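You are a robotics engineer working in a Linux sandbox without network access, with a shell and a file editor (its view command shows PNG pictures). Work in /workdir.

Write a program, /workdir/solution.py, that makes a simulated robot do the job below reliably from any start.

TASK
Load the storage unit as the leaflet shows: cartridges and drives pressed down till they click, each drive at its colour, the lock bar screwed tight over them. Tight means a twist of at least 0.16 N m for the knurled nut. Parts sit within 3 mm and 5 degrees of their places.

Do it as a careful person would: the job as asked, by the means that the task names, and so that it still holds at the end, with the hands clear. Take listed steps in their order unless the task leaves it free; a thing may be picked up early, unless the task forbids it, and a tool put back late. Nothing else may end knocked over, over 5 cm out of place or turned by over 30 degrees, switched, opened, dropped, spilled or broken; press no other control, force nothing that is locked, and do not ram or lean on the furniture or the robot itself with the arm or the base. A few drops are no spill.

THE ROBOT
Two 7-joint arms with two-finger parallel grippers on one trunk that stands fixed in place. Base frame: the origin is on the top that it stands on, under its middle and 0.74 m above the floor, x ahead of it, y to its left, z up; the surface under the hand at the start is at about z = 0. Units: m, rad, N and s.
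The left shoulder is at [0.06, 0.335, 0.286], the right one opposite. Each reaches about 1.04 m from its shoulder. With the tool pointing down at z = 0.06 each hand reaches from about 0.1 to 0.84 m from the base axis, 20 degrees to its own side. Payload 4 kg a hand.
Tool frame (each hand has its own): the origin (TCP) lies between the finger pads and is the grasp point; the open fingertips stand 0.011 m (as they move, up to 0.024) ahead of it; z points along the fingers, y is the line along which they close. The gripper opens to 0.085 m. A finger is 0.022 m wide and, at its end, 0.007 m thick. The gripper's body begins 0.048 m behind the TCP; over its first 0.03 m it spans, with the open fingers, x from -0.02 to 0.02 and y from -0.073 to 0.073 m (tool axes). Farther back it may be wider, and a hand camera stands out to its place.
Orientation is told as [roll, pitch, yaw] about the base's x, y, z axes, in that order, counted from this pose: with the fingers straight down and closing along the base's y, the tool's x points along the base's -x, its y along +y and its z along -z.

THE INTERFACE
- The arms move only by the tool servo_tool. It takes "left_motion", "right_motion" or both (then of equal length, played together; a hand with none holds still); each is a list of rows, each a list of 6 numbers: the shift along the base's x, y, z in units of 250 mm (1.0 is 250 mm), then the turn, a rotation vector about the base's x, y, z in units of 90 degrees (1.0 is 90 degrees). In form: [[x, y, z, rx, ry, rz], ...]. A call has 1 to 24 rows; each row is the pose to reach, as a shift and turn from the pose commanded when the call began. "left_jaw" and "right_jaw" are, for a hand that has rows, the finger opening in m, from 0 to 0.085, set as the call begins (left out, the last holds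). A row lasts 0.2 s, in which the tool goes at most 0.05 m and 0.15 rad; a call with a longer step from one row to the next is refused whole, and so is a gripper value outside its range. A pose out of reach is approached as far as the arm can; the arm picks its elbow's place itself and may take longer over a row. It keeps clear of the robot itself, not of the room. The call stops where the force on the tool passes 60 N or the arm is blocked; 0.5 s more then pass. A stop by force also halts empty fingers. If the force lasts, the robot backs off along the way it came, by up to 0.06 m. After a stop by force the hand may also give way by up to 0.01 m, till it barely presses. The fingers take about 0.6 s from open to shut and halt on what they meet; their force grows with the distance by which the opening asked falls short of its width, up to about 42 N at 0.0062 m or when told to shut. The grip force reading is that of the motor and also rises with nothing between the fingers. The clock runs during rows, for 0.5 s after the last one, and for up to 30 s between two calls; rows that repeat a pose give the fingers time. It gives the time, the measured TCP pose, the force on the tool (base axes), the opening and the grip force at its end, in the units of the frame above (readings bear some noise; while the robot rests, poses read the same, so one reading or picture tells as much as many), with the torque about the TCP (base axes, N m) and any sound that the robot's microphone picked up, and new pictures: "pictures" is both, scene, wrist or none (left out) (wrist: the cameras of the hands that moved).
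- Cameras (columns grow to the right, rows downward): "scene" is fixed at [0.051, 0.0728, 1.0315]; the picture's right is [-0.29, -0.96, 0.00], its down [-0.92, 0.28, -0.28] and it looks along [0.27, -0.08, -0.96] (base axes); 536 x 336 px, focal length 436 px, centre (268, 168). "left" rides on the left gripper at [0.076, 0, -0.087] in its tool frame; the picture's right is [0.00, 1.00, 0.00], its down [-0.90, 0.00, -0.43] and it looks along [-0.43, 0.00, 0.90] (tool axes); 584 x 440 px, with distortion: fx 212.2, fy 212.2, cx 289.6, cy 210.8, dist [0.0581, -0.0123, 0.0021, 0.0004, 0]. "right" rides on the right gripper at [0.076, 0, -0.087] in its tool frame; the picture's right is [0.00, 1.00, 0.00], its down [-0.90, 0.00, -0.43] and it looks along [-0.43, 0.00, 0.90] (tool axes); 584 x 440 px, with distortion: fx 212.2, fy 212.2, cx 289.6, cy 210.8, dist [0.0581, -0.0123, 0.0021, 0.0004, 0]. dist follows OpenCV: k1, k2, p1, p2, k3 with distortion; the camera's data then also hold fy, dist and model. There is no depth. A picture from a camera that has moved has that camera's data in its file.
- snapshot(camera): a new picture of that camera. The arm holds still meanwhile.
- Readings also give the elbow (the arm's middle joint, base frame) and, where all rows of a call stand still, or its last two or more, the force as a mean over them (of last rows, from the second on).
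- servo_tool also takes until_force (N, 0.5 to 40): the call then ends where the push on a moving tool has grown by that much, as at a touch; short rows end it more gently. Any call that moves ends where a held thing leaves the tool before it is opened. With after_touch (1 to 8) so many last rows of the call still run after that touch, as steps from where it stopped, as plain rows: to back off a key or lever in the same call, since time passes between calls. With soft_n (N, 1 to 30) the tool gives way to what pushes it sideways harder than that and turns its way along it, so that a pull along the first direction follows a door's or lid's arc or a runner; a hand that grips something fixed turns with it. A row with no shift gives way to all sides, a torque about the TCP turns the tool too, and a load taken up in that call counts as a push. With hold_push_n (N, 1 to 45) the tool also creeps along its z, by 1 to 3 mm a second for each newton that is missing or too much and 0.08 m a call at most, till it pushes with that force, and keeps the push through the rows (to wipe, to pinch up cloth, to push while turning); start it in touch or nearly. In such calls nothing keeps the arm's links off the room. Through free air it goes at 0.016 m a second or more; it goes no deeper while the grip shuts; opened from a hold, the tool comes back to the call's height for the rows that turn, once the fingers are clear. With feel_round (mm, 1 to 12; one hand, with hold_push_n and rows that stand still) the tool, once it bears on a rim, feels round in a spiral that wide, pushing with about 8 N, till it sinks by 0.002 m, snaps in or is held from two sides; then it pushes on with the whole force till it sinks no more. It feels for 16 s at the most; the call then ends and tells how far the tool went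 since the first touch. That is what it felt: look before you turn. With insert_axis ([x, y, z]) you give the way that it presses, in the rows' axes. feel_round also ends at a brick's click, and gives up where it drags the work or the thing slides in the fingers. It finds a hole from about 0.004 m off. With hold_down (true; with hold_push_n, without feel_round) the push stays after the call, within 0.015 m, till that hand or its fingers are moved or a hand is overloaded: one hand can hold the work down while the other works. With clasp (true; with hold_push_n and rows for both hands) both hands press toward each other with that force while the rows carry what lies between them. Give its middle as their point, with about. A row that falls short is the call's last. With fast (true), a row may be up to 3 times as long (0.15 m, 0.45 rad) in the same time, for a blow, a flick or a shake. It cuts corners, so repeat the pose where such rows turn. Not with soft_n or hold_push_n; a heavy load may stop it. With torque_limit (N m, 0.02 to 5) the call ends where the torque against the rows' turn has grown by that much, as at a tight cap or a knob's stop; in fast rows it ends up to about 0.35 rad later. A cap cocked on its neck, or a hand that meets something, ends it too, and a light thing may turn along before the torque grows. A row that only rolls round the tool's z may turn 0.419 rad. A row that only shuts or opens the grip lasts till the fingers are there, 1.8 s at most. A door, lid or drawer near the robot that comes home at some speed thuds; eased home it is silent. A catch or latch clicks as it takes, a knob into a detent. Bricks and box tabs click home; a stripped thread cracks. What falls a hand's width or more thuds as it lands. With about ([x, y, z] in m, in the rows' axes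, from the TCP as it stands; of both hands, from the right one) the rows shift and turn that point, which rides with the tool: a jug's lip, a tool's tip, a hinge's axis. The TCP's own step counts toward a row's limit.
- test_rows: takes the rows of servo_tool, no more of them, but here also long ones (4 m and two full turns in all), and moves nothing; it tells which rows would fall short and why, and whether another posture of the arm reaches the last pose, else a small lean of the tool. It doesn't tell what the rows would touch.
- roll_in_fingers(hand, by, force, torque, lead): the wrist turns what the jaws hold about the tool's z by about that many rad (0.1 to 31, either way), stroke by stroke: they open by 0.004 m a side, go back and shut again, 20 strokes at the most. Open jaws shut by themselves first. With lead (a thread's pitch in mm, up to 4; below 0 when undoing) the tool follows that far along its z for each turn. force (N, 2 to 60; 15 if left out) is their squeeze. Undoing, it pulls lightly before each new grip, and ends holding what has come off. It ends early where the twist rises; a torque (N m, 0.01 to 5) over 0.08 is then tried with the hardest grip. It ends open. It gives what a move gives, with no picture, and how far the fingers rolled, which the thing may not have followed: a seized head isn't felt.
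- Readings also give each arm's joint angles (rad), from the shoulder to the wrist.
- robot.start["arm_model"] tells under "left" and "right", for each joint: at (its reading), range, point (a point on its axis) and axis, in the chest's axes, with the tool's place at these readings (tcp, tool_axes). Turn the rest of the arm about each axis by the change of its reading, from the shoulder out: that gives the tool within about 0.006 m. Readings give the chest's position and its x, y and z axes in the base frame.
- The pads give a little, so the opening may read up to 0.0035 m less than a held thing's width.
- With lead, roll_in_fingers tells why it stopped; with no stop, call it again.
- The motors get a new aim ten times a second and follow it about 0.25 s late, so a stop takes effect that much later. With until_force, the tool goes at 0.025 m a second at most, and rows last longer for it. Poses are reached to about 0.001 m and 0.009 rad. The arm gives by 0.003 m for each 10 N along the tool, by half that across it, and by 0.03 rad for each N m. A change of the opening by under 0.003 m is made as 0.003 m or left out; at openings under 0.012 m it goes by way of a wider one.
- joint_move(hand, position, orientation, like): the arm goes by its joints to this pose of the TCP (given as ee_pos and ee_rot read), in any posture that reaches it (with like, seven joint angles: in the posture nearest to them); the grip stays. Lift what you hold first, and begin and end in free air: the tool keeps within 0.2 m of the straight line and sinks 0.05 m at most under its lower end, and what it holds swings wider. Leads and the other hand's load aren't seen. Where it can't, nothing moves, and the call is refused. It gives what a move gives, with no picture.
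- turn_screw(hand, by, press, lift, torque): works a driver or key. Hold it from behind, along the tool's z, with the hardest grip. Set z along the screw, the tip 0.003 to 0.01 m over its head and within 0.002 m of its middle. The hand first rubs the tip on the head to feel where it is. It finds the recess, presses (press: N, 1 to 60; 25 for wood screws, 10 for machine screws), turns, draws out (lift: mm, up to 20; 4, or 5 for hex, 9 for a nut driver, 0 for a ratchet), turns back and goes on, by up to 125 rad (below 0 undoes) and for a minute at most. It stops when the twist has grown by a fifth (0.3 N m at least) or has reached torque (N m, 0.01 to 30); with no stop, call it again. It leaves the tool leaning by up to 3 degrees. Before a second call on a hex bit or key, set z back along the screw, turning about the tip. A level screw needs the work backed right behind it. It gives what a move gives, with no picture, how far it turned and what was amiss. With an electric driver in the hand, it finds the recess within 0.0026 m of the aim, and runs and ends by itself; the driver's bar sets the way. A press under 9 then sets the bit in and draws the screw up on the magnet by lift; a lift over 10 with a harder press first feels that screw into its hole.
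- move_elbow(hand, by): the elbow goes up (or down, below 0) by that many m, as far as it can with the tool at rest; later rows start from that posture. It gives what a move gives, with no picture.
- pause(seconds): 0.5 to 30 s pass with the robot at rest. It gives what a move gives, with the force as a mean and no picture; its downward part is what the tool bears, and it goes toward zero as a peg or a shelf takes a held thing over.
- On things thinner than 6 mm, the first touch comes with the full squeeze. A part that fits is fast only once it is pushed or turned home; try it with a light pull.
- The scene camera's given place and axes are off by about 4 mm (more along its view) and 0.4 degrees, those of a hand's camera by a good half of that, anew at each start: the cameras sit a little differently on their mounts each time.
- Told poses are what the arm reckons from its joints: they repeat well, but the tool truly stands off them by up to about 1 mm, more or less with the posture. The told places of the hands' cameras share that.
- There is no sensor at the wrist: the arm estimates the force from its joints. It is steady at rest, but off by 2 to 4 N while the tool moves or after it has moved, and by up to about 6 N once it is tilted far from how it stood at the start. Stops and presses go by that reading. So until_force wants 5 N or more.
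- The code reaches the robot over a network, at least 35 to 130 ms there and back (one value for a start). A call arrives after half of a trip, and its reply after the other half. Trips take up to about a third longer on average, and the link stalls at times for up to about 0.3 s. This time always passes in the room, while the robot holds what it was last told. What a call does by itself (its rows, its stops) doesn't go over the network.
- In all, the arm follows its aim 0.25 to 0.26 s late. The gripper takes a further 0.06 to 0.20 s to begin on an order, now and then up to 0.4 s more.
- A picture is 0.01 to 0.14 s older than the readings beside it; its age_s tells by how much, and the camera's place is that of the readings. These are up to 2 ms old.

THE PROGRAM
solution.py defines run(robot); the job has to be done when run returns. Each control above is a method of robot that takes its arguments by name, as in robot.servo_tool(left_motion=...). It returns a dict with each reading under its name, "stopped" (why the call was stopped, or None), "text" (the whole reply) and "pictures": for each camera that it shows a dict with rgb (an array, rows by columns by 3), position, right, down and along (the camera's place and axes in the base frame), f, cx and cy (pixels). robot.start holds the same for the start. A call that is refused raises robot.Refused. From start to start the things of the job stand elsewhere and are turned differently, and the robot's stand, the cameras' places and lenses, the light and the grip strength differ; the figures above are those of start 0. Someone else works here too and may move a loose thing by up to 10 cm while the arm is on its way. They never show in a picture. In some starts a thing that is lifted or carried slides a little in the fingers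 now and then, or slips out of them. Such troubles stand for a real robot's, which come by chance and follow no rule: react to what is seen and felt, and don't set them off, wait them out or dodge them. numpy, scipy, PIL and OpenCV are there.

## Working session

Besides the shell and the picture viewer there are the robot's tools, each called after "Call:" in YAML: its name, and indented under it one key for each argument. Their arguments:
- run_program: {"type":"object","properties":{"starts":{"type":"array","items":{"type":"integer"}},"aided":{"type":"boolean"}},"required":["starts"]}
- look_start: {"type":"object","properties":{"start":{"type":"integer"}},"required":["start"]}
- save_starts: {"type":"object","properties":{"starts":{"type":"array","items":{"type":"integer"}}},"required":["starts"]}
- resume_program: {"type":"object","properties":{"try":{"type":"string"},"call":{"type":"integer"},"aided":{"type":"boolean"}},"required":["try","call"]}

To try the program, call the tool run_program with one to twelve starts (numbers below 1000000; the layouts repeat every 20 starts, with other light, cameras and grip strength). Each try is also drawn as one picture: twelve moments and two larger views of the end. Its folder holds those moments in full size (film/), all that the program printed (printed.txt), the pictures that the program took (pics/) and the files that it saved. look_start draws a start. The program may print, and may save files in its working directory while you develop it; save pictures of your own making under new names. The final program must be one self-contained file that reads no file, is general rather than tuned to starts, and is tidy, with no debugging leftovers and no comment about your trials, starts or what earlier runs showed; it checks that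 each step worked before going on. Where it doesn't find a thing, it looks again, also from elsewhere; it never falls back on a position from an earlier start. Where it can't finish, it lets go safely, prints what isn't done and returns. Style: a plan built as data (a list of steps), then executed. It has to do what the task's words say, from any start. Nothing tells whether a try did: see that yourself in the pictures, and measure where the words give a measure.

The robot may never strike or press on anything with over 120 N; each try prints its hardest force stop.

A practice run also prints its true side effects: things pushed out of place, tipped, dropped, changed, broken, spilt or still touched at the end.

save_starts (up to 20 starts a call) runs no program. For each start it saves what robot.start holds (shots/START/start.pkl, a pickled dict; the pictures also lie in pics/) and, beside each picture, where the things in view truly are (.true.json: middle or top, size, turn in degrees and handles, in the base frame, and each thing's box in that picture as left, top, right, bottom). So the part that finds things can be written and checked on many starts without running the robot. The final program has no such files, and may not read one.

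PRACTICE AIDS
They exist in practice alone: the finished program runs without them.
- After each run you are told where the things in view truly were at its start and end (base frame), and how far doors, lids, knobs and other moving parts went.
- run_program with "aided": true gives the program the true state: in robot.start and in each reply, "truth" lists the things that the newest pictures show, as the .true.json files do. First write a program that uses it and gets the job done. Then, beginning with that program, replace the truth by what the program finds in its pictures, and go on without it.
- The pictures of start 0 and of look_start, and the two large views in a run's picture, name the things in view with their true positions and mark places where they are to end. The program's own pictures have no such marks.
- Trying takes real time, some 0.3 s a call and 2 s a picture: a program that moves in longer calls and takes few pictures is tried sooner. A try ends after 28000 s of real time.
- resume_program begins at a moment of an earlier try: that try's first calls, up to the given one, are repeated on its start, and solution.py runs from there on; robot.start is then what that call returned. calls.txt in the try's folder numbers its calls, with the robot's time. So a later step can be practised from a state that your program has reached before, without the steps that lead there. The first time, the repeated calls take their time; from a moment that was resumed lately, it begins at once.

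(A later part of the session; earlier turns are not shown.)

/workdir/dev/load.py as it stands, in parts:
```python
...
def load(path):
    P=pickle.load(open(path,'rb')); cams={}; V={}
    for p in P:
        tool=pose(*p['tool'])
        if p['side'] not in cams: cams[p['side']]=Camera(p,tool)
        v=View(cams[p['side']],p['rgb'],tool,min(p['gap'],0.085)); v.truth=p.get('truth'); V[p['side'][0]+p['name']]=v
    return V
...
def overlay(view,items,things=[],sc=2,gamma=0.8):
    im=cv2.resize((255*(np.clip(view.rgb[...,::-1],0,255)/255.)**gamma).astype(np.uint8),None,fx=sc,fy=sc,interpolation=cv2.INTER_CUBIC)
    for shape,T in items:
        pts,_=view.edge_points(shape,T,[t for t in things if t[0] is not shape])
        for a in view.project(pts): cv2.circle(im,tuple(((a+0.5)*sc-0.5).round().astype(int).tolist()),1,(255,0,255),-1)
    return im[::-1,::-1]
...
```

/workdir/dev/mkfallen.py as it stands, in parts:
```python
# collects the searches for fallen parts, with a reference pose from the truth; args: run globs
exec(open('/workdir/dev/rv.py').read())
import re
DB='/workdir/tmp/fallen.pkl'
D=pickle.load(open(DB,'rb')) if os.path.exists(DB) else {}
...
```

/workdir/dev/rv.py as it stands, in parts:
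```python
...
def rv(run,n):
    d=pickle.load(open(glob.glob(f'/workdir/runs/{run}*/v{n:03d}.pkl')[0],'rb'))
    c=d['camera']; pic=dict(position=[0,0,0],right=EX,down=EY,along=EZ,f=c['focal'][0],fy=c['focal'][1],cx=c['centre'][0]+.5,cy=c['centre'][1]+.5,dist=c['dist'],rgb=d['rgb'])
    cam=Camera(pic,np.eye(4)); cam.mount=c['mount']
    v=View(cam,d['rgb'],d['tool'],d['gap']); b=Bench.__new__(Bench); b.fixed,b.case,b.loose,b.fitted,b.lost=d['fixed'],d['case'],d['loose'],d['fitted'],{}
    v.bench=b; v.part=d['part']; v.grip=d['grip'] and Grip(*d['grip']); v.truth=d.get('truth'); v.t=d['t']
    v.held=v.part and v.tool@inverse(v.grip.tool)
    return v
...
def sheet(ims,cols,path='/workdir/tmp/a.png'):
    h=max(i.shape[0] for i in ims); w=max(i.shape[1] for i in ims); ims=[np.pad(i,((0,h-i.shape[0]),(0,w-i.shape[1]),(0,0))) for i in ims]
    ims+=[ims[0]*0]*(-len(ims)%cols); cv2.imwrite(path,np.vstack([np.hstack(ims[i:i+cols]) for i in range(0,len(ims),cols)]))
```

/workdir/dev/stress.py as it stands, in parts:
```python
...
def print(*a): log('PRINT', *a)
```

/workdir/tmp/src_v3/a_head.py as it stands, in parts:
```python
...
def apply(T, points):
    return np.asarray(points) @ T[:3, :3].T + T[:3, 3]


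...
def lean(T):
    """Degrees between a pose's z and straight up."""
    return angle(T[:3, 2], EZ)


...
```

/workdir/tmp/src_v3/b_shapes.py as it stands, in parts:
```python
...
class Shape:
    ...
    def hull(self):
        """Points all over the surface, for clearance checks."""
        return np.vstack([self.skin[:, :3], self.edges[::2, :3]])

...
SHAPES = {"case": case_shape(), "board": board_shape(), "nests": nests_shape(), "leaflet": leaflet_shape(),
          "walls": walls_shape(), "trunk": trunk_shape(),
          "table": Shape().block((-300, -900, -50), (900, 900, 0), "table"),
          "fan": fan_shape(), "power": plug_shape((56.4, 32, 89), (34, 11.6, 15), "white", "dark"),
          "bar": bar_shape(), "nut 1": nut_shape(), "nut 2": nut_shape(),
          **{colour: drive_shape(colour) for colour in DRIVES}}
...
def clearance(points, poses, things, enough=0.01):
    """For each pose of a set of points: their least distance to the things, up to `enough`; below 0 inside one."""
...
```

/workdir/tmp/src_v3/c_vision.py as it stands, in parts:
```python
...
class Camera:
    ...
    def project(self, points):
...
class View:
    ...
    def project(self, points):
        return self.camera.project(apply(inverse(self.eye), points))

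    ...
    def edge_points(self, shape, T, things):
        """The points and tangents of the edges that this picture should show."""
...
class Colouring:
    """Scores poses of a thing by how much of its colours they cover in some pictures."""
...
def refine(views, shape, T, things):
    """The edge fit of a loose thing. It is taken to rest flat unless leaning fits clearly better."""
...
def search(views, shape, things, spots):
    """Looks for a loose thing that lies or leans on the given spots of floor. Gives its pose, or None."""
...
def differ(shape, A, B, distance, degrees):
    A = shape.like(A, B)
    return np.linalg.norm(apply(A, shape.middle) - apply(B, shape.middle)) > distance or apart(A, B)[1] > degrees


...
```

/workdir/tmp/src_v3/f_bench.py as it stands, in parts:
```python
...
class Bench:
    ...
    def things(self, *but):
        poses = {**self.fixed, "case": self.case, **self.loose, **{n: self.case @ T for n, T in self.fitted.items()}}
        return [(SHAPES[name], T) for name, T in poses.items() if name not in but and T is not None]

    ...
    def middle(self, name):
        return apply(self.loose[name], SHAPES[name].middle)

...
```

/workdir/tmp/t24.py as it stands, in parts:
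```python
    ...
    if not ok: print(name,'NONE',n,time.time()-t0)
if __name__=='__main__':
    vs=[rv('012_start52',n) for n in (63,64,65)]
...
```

```bash
cd /workdir && cat > dev/bench_search.py <<'E'
# args: mode (accept|search) [filter] ; runs the search on the saved fallen parts
exec(open('/workdir/dev/rv.py').read())
import re
D=pickle.load(open('/workdir/tmp/fallen.pkl','rb')); mode=sys.argv[1]; pat=sys.argv[2] if len(sys.argv)>2 else ''
part=[int(x) for x in sys.argv[3].split('/')] if len(sys.argv)>3 else (0,1)
def case_of(key,i):
    e=D[key]; V=[rv(key[0],n) for n in e['sets'][i]]; b=V[-1].bench; b.arms=[]; b.fitted.pop(e['name'],None); b.loose.pop(e['name'],None); return e,V,b
tot=good=0
if __name__=='__main__':
  for j,key in enumerate(sorted(D)):
    e=D[key]; name=e['name']; sh=SHAPES[name]; tag=f"{key[0][9:]}:{key[1]} {name}"
    if not re.search(pat,tag) or j%part[1]!=part[0]: continue
    line=f"{tag} z{e['truth']['centre'][2]*1e3:.0f} t{e['truth']['tilt']}"; bad=False
    for i in range(min(2,len(e['sets']))):
        e,V,b=case_of(key,i); th=b.things(); vis=sum(len(v.edge_points(sh,e['T'],th)[0]) for v in V)/len(sh.edges)
        if vis<0.5: line+=f' | vis{vis:.1f}'; continue
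        t0=time.time()
        if mode=='accept':
            s=refine(V,sh,e['T'],th); c=Colouring(V,sh,th)(np.array([e['T']]))[0]; sunk=-clearance(sh.hull(),e['T'],th)[0]*1e3
            ok=not differ(sh,s.pose,e['T'],0.004,8) and s.support-0.1*(not s.flat)>0.5 and c>0.1
            line+=f" | vis{vis:.1f} {'ok' if ok else 'BAD'} sup{s.support:.2f} col{c:.2f} sunk{sunk:.0f}"
        else:
            centre=np.mean([apply(v.eye,(0,0,0.3)) for v in V],0)*(1,1,0)
            f=b.search(name,V,centre,0.3); ok=f and not differ(sh,b.loose[name],e['T'],0.005,12)
            if sh.round and f: ok=np.linalg.norm(b.middle(name)-apply(e['T'],sh.middle))<0.004 and abs(lean(b.loose[name])-lean(e['T']))<20
            line+=f" | vis{vis:.1f} {'ok' if ok else 'NONE' if not f else 'WRONG %.0fmm %.0f'%(np.linalg.norm(b.middle(name)-apply(e['T'],sh.middle))*1e3,lean(b.loose[name]))} {time.time()-t0:.0f}s"
        tot+=1; good+=bool(ok); bad|=not ok
    if bad or pat: print(line,flush=True)
  print(good,'of',tot)
E
sleep 200; pgrep -f mkfallen; wc -l tmp/mkfallen.log; python3 dev/bench_search.py accept
```

```text
87 tmp/mkfallen.log
100:37 fan z138 t0 | vis1.2 BAD sup0.83 col-0.02 sunk0 | vis1.6 BAD sup0.83 col0.08 sunk-0
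101:75 red z63 t19 | vis1.1 BAD sup0.00 col0.47 sunk7 | vis1.2 BAD sup0.00 col0.47 sunk7
101:115 yellow z23 t94 | vis1.1 ok sup0.85 col0.49 sunk1 | vis1.4 BAD sup0.86 col0.09 sunk1
102:193 nut 2 z93 t0 | vis0.8 BAD sup0.82 col-0.06 sunk0 | vis0.8 BAD sup0.73 col-0.01 sunk-0
103:23 fan z28 t90 | vis1.2 BAD sup0.95 col0.10 sunk1 | vis1.6 BAD sup0.89 col0.07 sunk1
103:48 green z64 t17 | vis0.6 BAD sup0.00 col-0.18 sunk7 | vis1.1 BAD sup0.00 col0.52 sunk7
104:62 red z14 t90 | vis1.3 BAD sup0.86 col-0.01 sunk-0 | vis1.3 ok sup0.92 col0.25 sunk-0
105:41 green z65 t22 | vis0.4 | vis1.2 BAD sup0.46 col0.72 sunk3
105:65 red z35 t90 | vis0.8 BAD sup0.00 col0.03 sunk11
107:39 fan z37 t90 | vis1.2 BAD sup0.39 col0.31 sunk6 | vis1.6 BAD sup0.49 col-0.00 sunk6
108:80 red z68 t22 | vis0.6 BAD sup0.00 col0.14 sunk7
108:125 blue z70 t29 | vis1.0 ok sup0.68 col0.68 sunk-0 | vis1.2 BAD sup0.54 col0.49 sunk-0
109:140 yellow z43 t90 | vis1.0 BAD sup0.51 col0.13 sunk8 | vis1.4 BAD sup0.48 col0.11 sunk8
110:30 fan z19 t90 | vis0.7 ok sup0.98 col0.24 sunk-0 | vis1.1 BAD sup0.95 col0.09 sunk-0
110:64 red z180 t0 | vis0.9 BAD sup0.84 col0.07 sunk0
134 of 156
```

```bash
cd /workdir && cat > tmp/t28.py <<'E'
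import sys; _a=sys.argv[1:]; sys.argv=['','x']; __name__='x'
exec(open('dev/bench_search.py').read())
def crops(key,i,size=130,sc=2):
    e,V,b=case_of(key,i); sh=SHAPES[e['name']]; th=b.things(); C=Colouring(V,sh,th); out=[]
    cols=sorted(set(C.skin[:,7].astype(int)))
    for v,maps,depth in C.seen:
        c=v.project(apply(e['T'],sh.middle)).round().astype(int); 
        if (c<0).any() or (c>v.camera.size).any(): continue
        m=np.zeros(v.rgb.shape,np.uint8)
        for k,ci in enumerate(cols): m[...,k+1]=cv2.resize((maps[ci]+1)*127,tuple(v.camera.size.tolist()),interpolation=cv2.INTER_NEAREST)
        im=overlay(v,[(sh,e['T'])],th,sc,0.8)[::-1,::-1]; m=cv2.resize(m,None,fx=sc,fy=sc,interpolation=cv2.INTER_NEAREST)
        x,y=np.clip(c-size//2,0,v.camera.size-size)*sc
        out+=[im[y:y+size*sc,x:x+size*sc],m[y:y+size*sc,x:x+size*sc]]
    names={id(s):n for n,s in SHAPES.items()}
    print(key,i,e['name'],[(names[id(s)],round(-clearance(sh.hull(),e['T'],[(s,T)])[0]*1e3)) for s,T in th if clearance(sh.hull(),e['T'],[(s,T)])[0]<-0.002],[round(float(Colouring([v],sh,th)(np.array([e['T']]))[0]),2) for v in V])
    return (out+[out[0]*0]*6)[:6]
def K(s):
    r,n=s.split(':'); return next(k for k in D if k[0].endswith('start'+r) and k[1]==int(n))
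if _a: sheet([im for s in _a for im in crops(K(s.split('/')[0]),int(s.split('/')[1]))],6)
E
python3 tmp/t28.py 101:75/0 103:48/1 105:65/0 107:39/0 108:80/0 109:140/0 >/dev/stdout; python3 tmp/t28.py 101:115/1 103:23/1 104:62/0 110:30/1 110:64/0
```

```text
('015_start101', 115) 1 yellow [] [0.21, -0.08, 0.13]
('015_start103', 23) 1 fan [] [0.6, 0.14, -0.54]
('015_start104', 62) 0 red [] [0.41, -0.18, -0.26]
('015_start110', 30) 1 fan [] [0.45, -0.28]
('015_start110', 64) 0 red [] [0.2, 0.0, 0.0]

('015_start108', 80) 0 red [('blue', 7)] [0.41, 0.7, -0.7]
('015_start109', 140) 0 yellow [('leaflet', 8)] [0.02, 0.05, 0.31]
```

View /workdir/tmp/a.png

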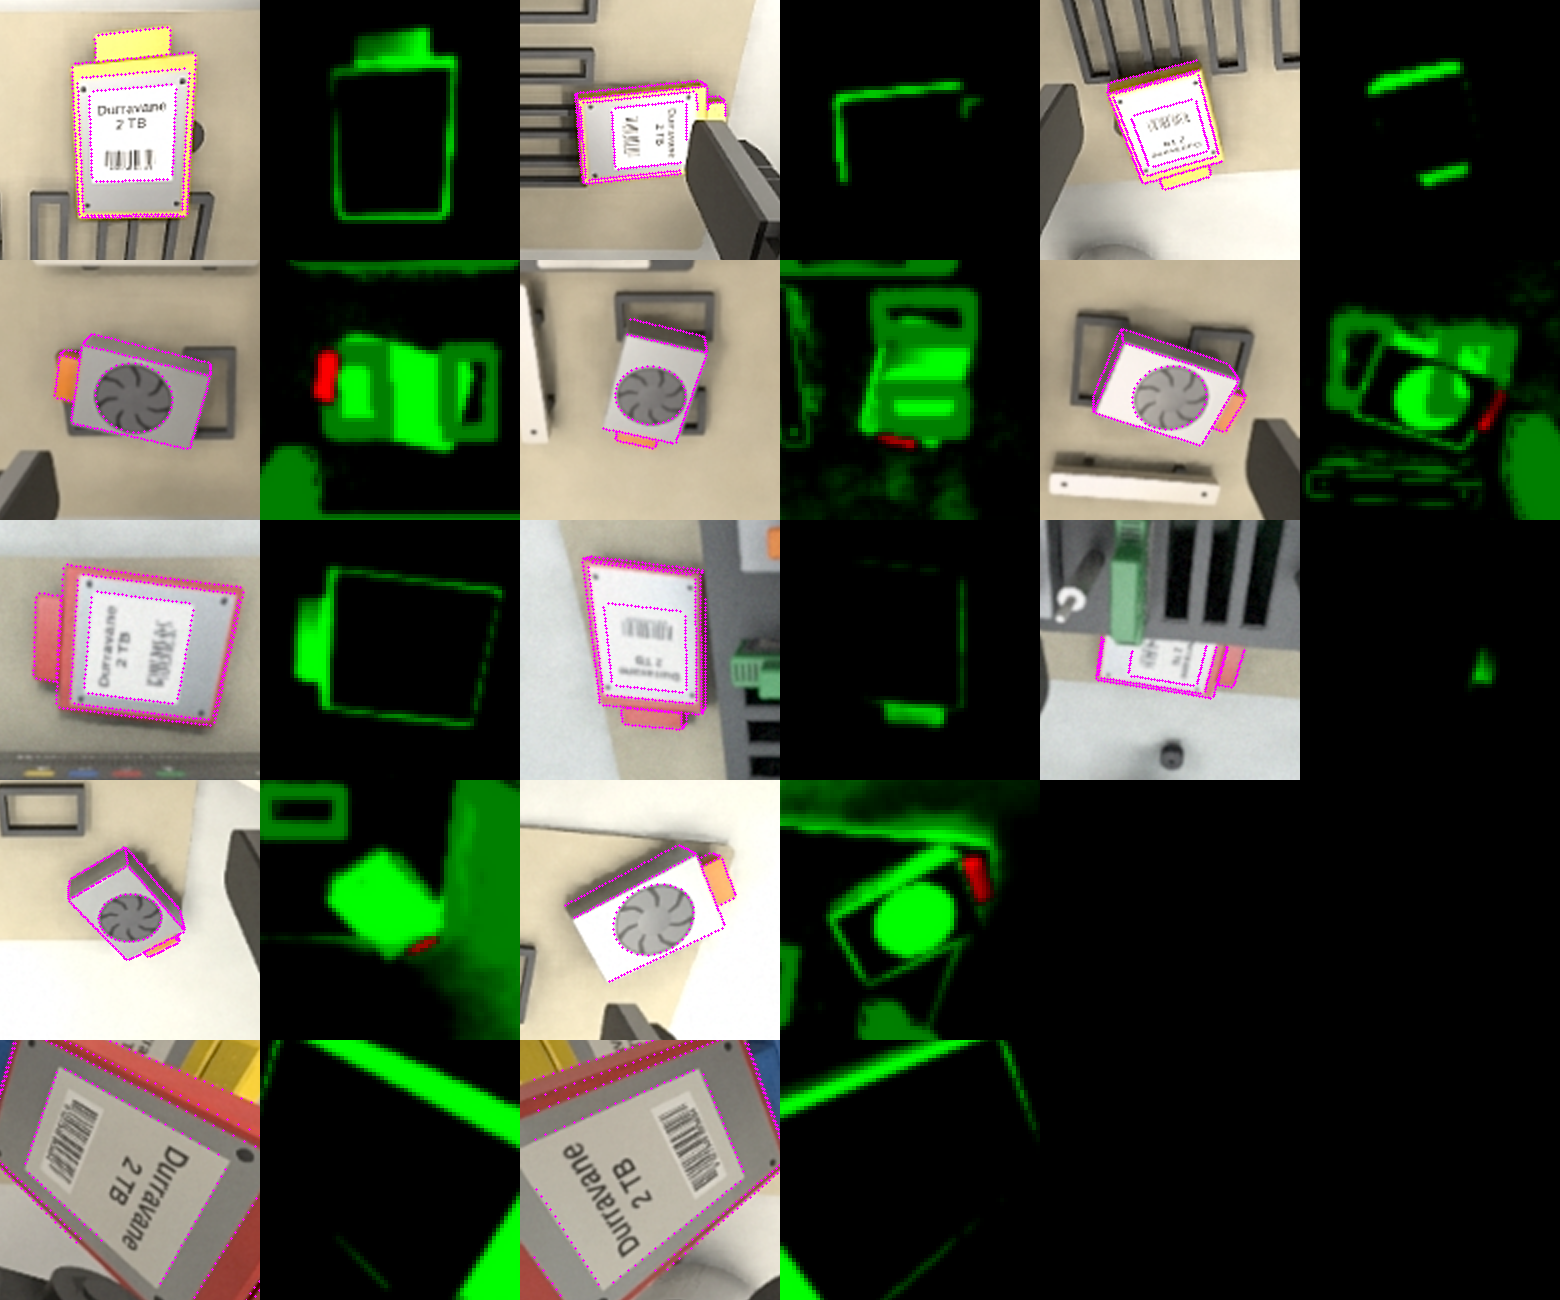

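```bash
cd /workdir && cp -r src tmp/src_v3b && python3 tmp/t28.py 101:75/0 103:48/1 105:65/0 107:39/0 105:41/1 108:125/1; cat tmp/t3.py; cat tmp/ed.py
```

```text
('015_start101', 75) 0 red [('blue', 7)] [0.43, 0.46, 0.54]
('015_start103', 48) 1 green [('blue', 7)] [0.58, 0.26, 0.7]
('015_start105', 65) 0 red [('trunk', 11)] [0.0, 0.05, 0.04]
('015_start107', 39) 0 fan [('leaflet', 6)] [0.23, 0.23, 0.46]
('015_start105', 41) 1 green [('blue', 3)] [0.86, 0.36, 0.94]
('015_start108', 125) 1 blue [] [0.36, 0.61, 0.49]
exec(open('dev/load.py').read())
ref=pickle.load(open('tmp/ref.pkl','rb'))
def spots_for(things,step=0.007):
    g=np.stack(np.meshgrid(np.arange(0.08,0.56,step),np.arange(-0.6,0.5,step),[0.0]),-1).reshape(-1,3)
    g[:,2]=floor_under(g,things); return g[g[:,2]<0.16]
for s in (map(int,sys.argv[1].split(',')) if len(sys.argv)>1 else STARTS):
    V,case,things=calibrated(s); spots=spots_for(things); line=f'{s}'; t0=time.time(); found={}
    order=[(c,('lA','lF')) for c in DRIVES]+[('fan',('rA','rB','rE')),('power',('rA','rB','rE')),('bar',('rA','rB','rE')),('nut 1',('rC','lC','lF')),('nut 2',('rC','lC','lF'))]
    for name,keys in order:
        T=search([V[k] for k in keys],SHAPES[name],things+list(found.values()),spots)
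        if T is None: line+=f' {name} NONE'
        else: found[name]=(SHAPES[name],T)
    for name,keys in order:
        if name not in found: continue
        sh,T=found.pop(name); r=refine([V[k] for k in keys],sh,T,things+list(found.values())); T=r.pose; found[name]=(sh,T)
        R=min((t for (k,n),t in ref.items() if k==s and n[:3]==name[:3]),key=lambda t:np.linalg.norm(apply(t,sh.middle)-apply(T,sh.middle)))
        line+=f' | {name[:3]} {np.linalg.norm(apply(R,sh.middle)-apply(T,sh.middle))*1e3:.1f} {apart(sh.like(T,R),R)[1]:.0f}d {r.support:.2f}{"" if r.flat else " L"}'
    print(line,f'{time.time()-t0:.0f}s',flush=True)
def edit(p,*pairs):
    s=open(p).read()
    for a,b in pairs:
        assert s.count(a)==1,(p,a,s.count(a))
        s=s.replace(a,b)
    open(p,'w').write(s)
def between(p,a,b):
    s=open(p).read(); i=s.index(a); return s[i:s.index(b,i)] if b else s[i:]
```

View /workdir/tmp/a.png

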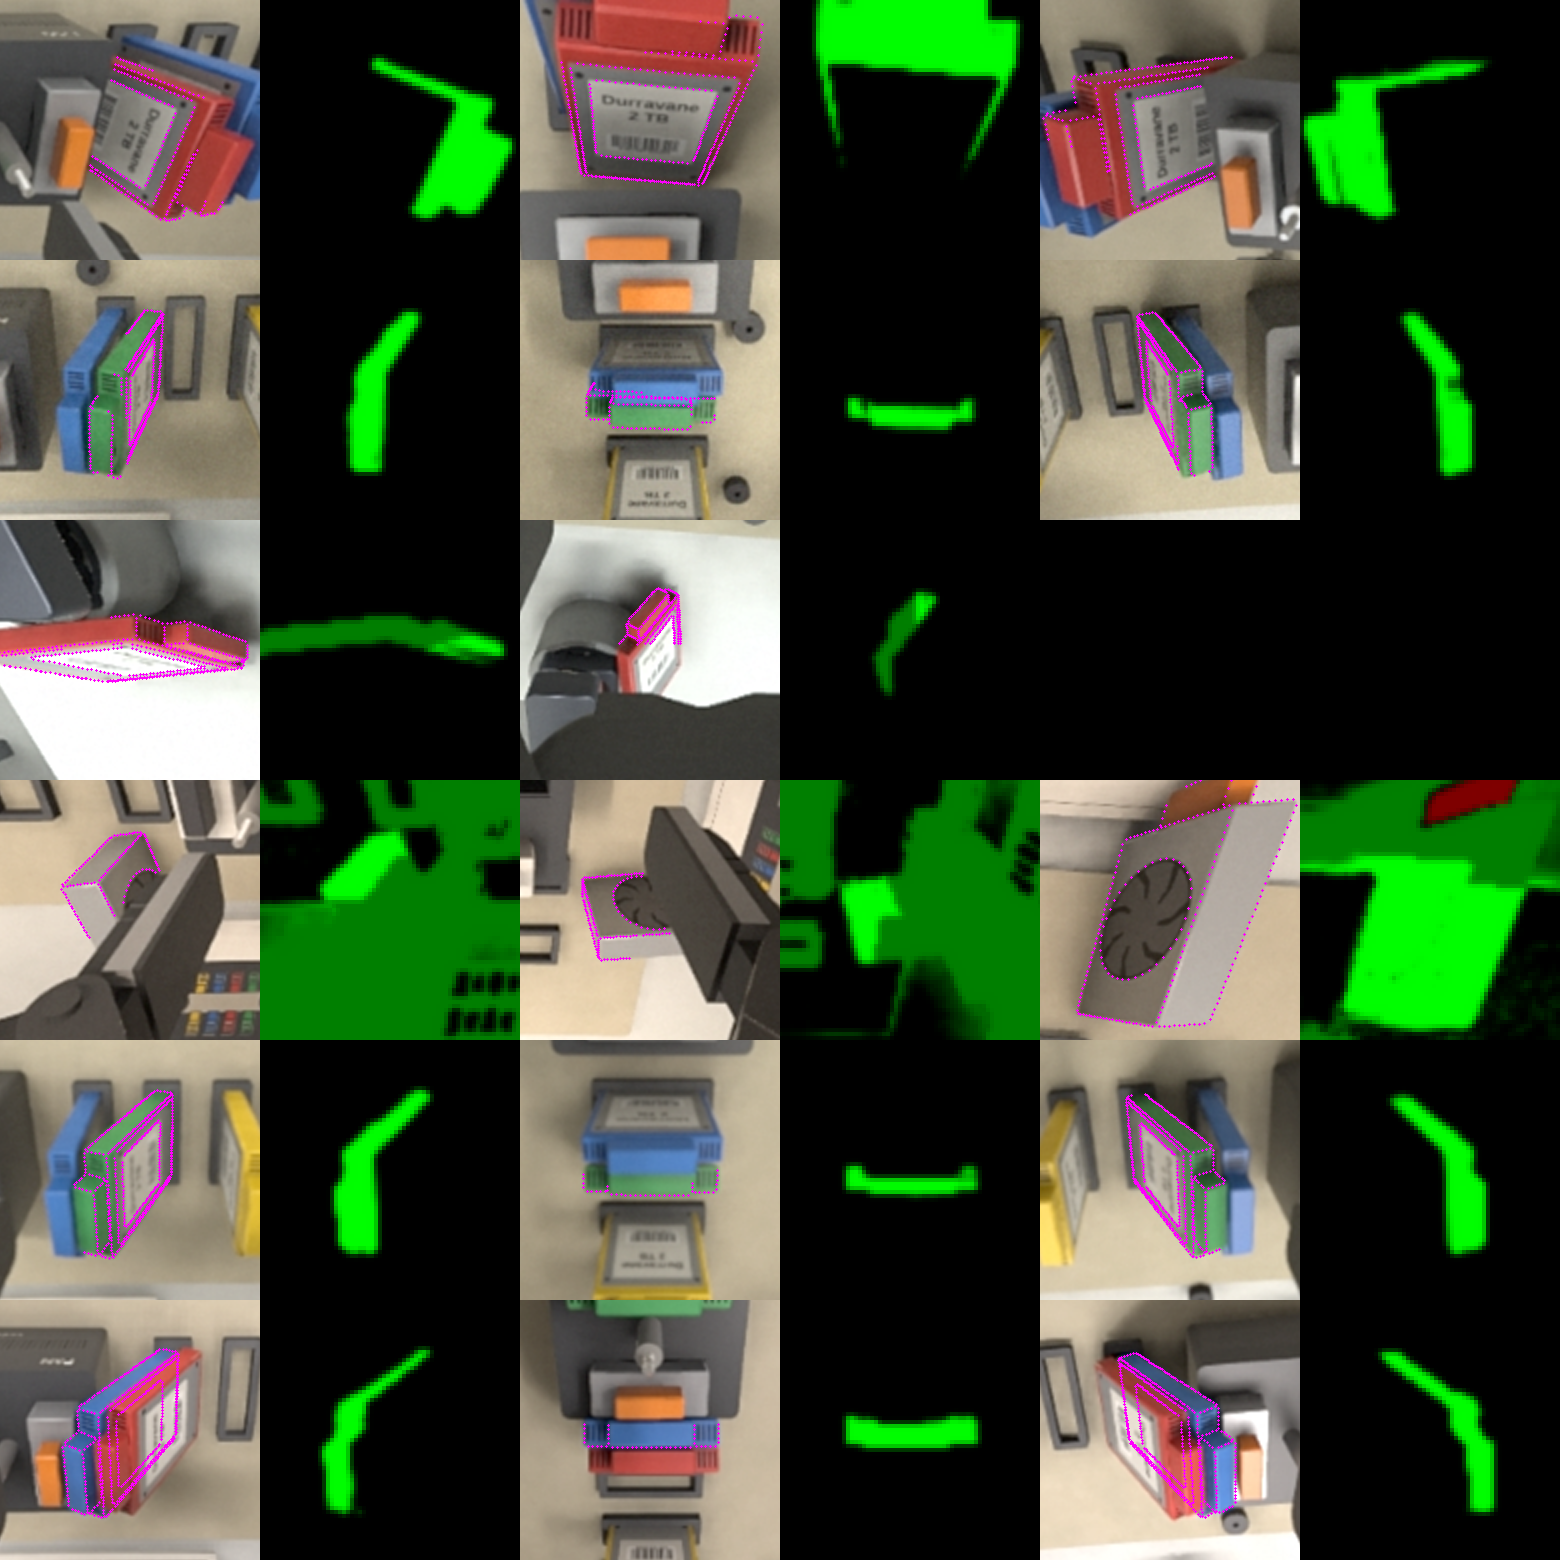

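```bash
cd /workdir && ls && wc -l src/*.py && cat build.sh
```

```text
build.sh
dev
pics
runs
shots
solution.py
src
start0
tmp
  106 src/a_head.py
  335 src/b_shapes.py
  403 src/c_vision.py
  177 src/d_arm.py
   47 src/e_grips.py
  212 src/f_bench.py
   96 src/g_moves.py
  347 src/h_work.py
 1723 total
#!/bin/sh
# joins the sources; extra files (experiments) may be given as arguments
cd /workdir && python3 - "$@" <<'P'
import glob,sys
files=sorted(glob.glob('src/[a-z]_*.py'))+sys.argv[1:]
open('solution.py','w').write('\n\n\n'.join(open(f).read().strip('\n') for f in files)+'\n')
P
```

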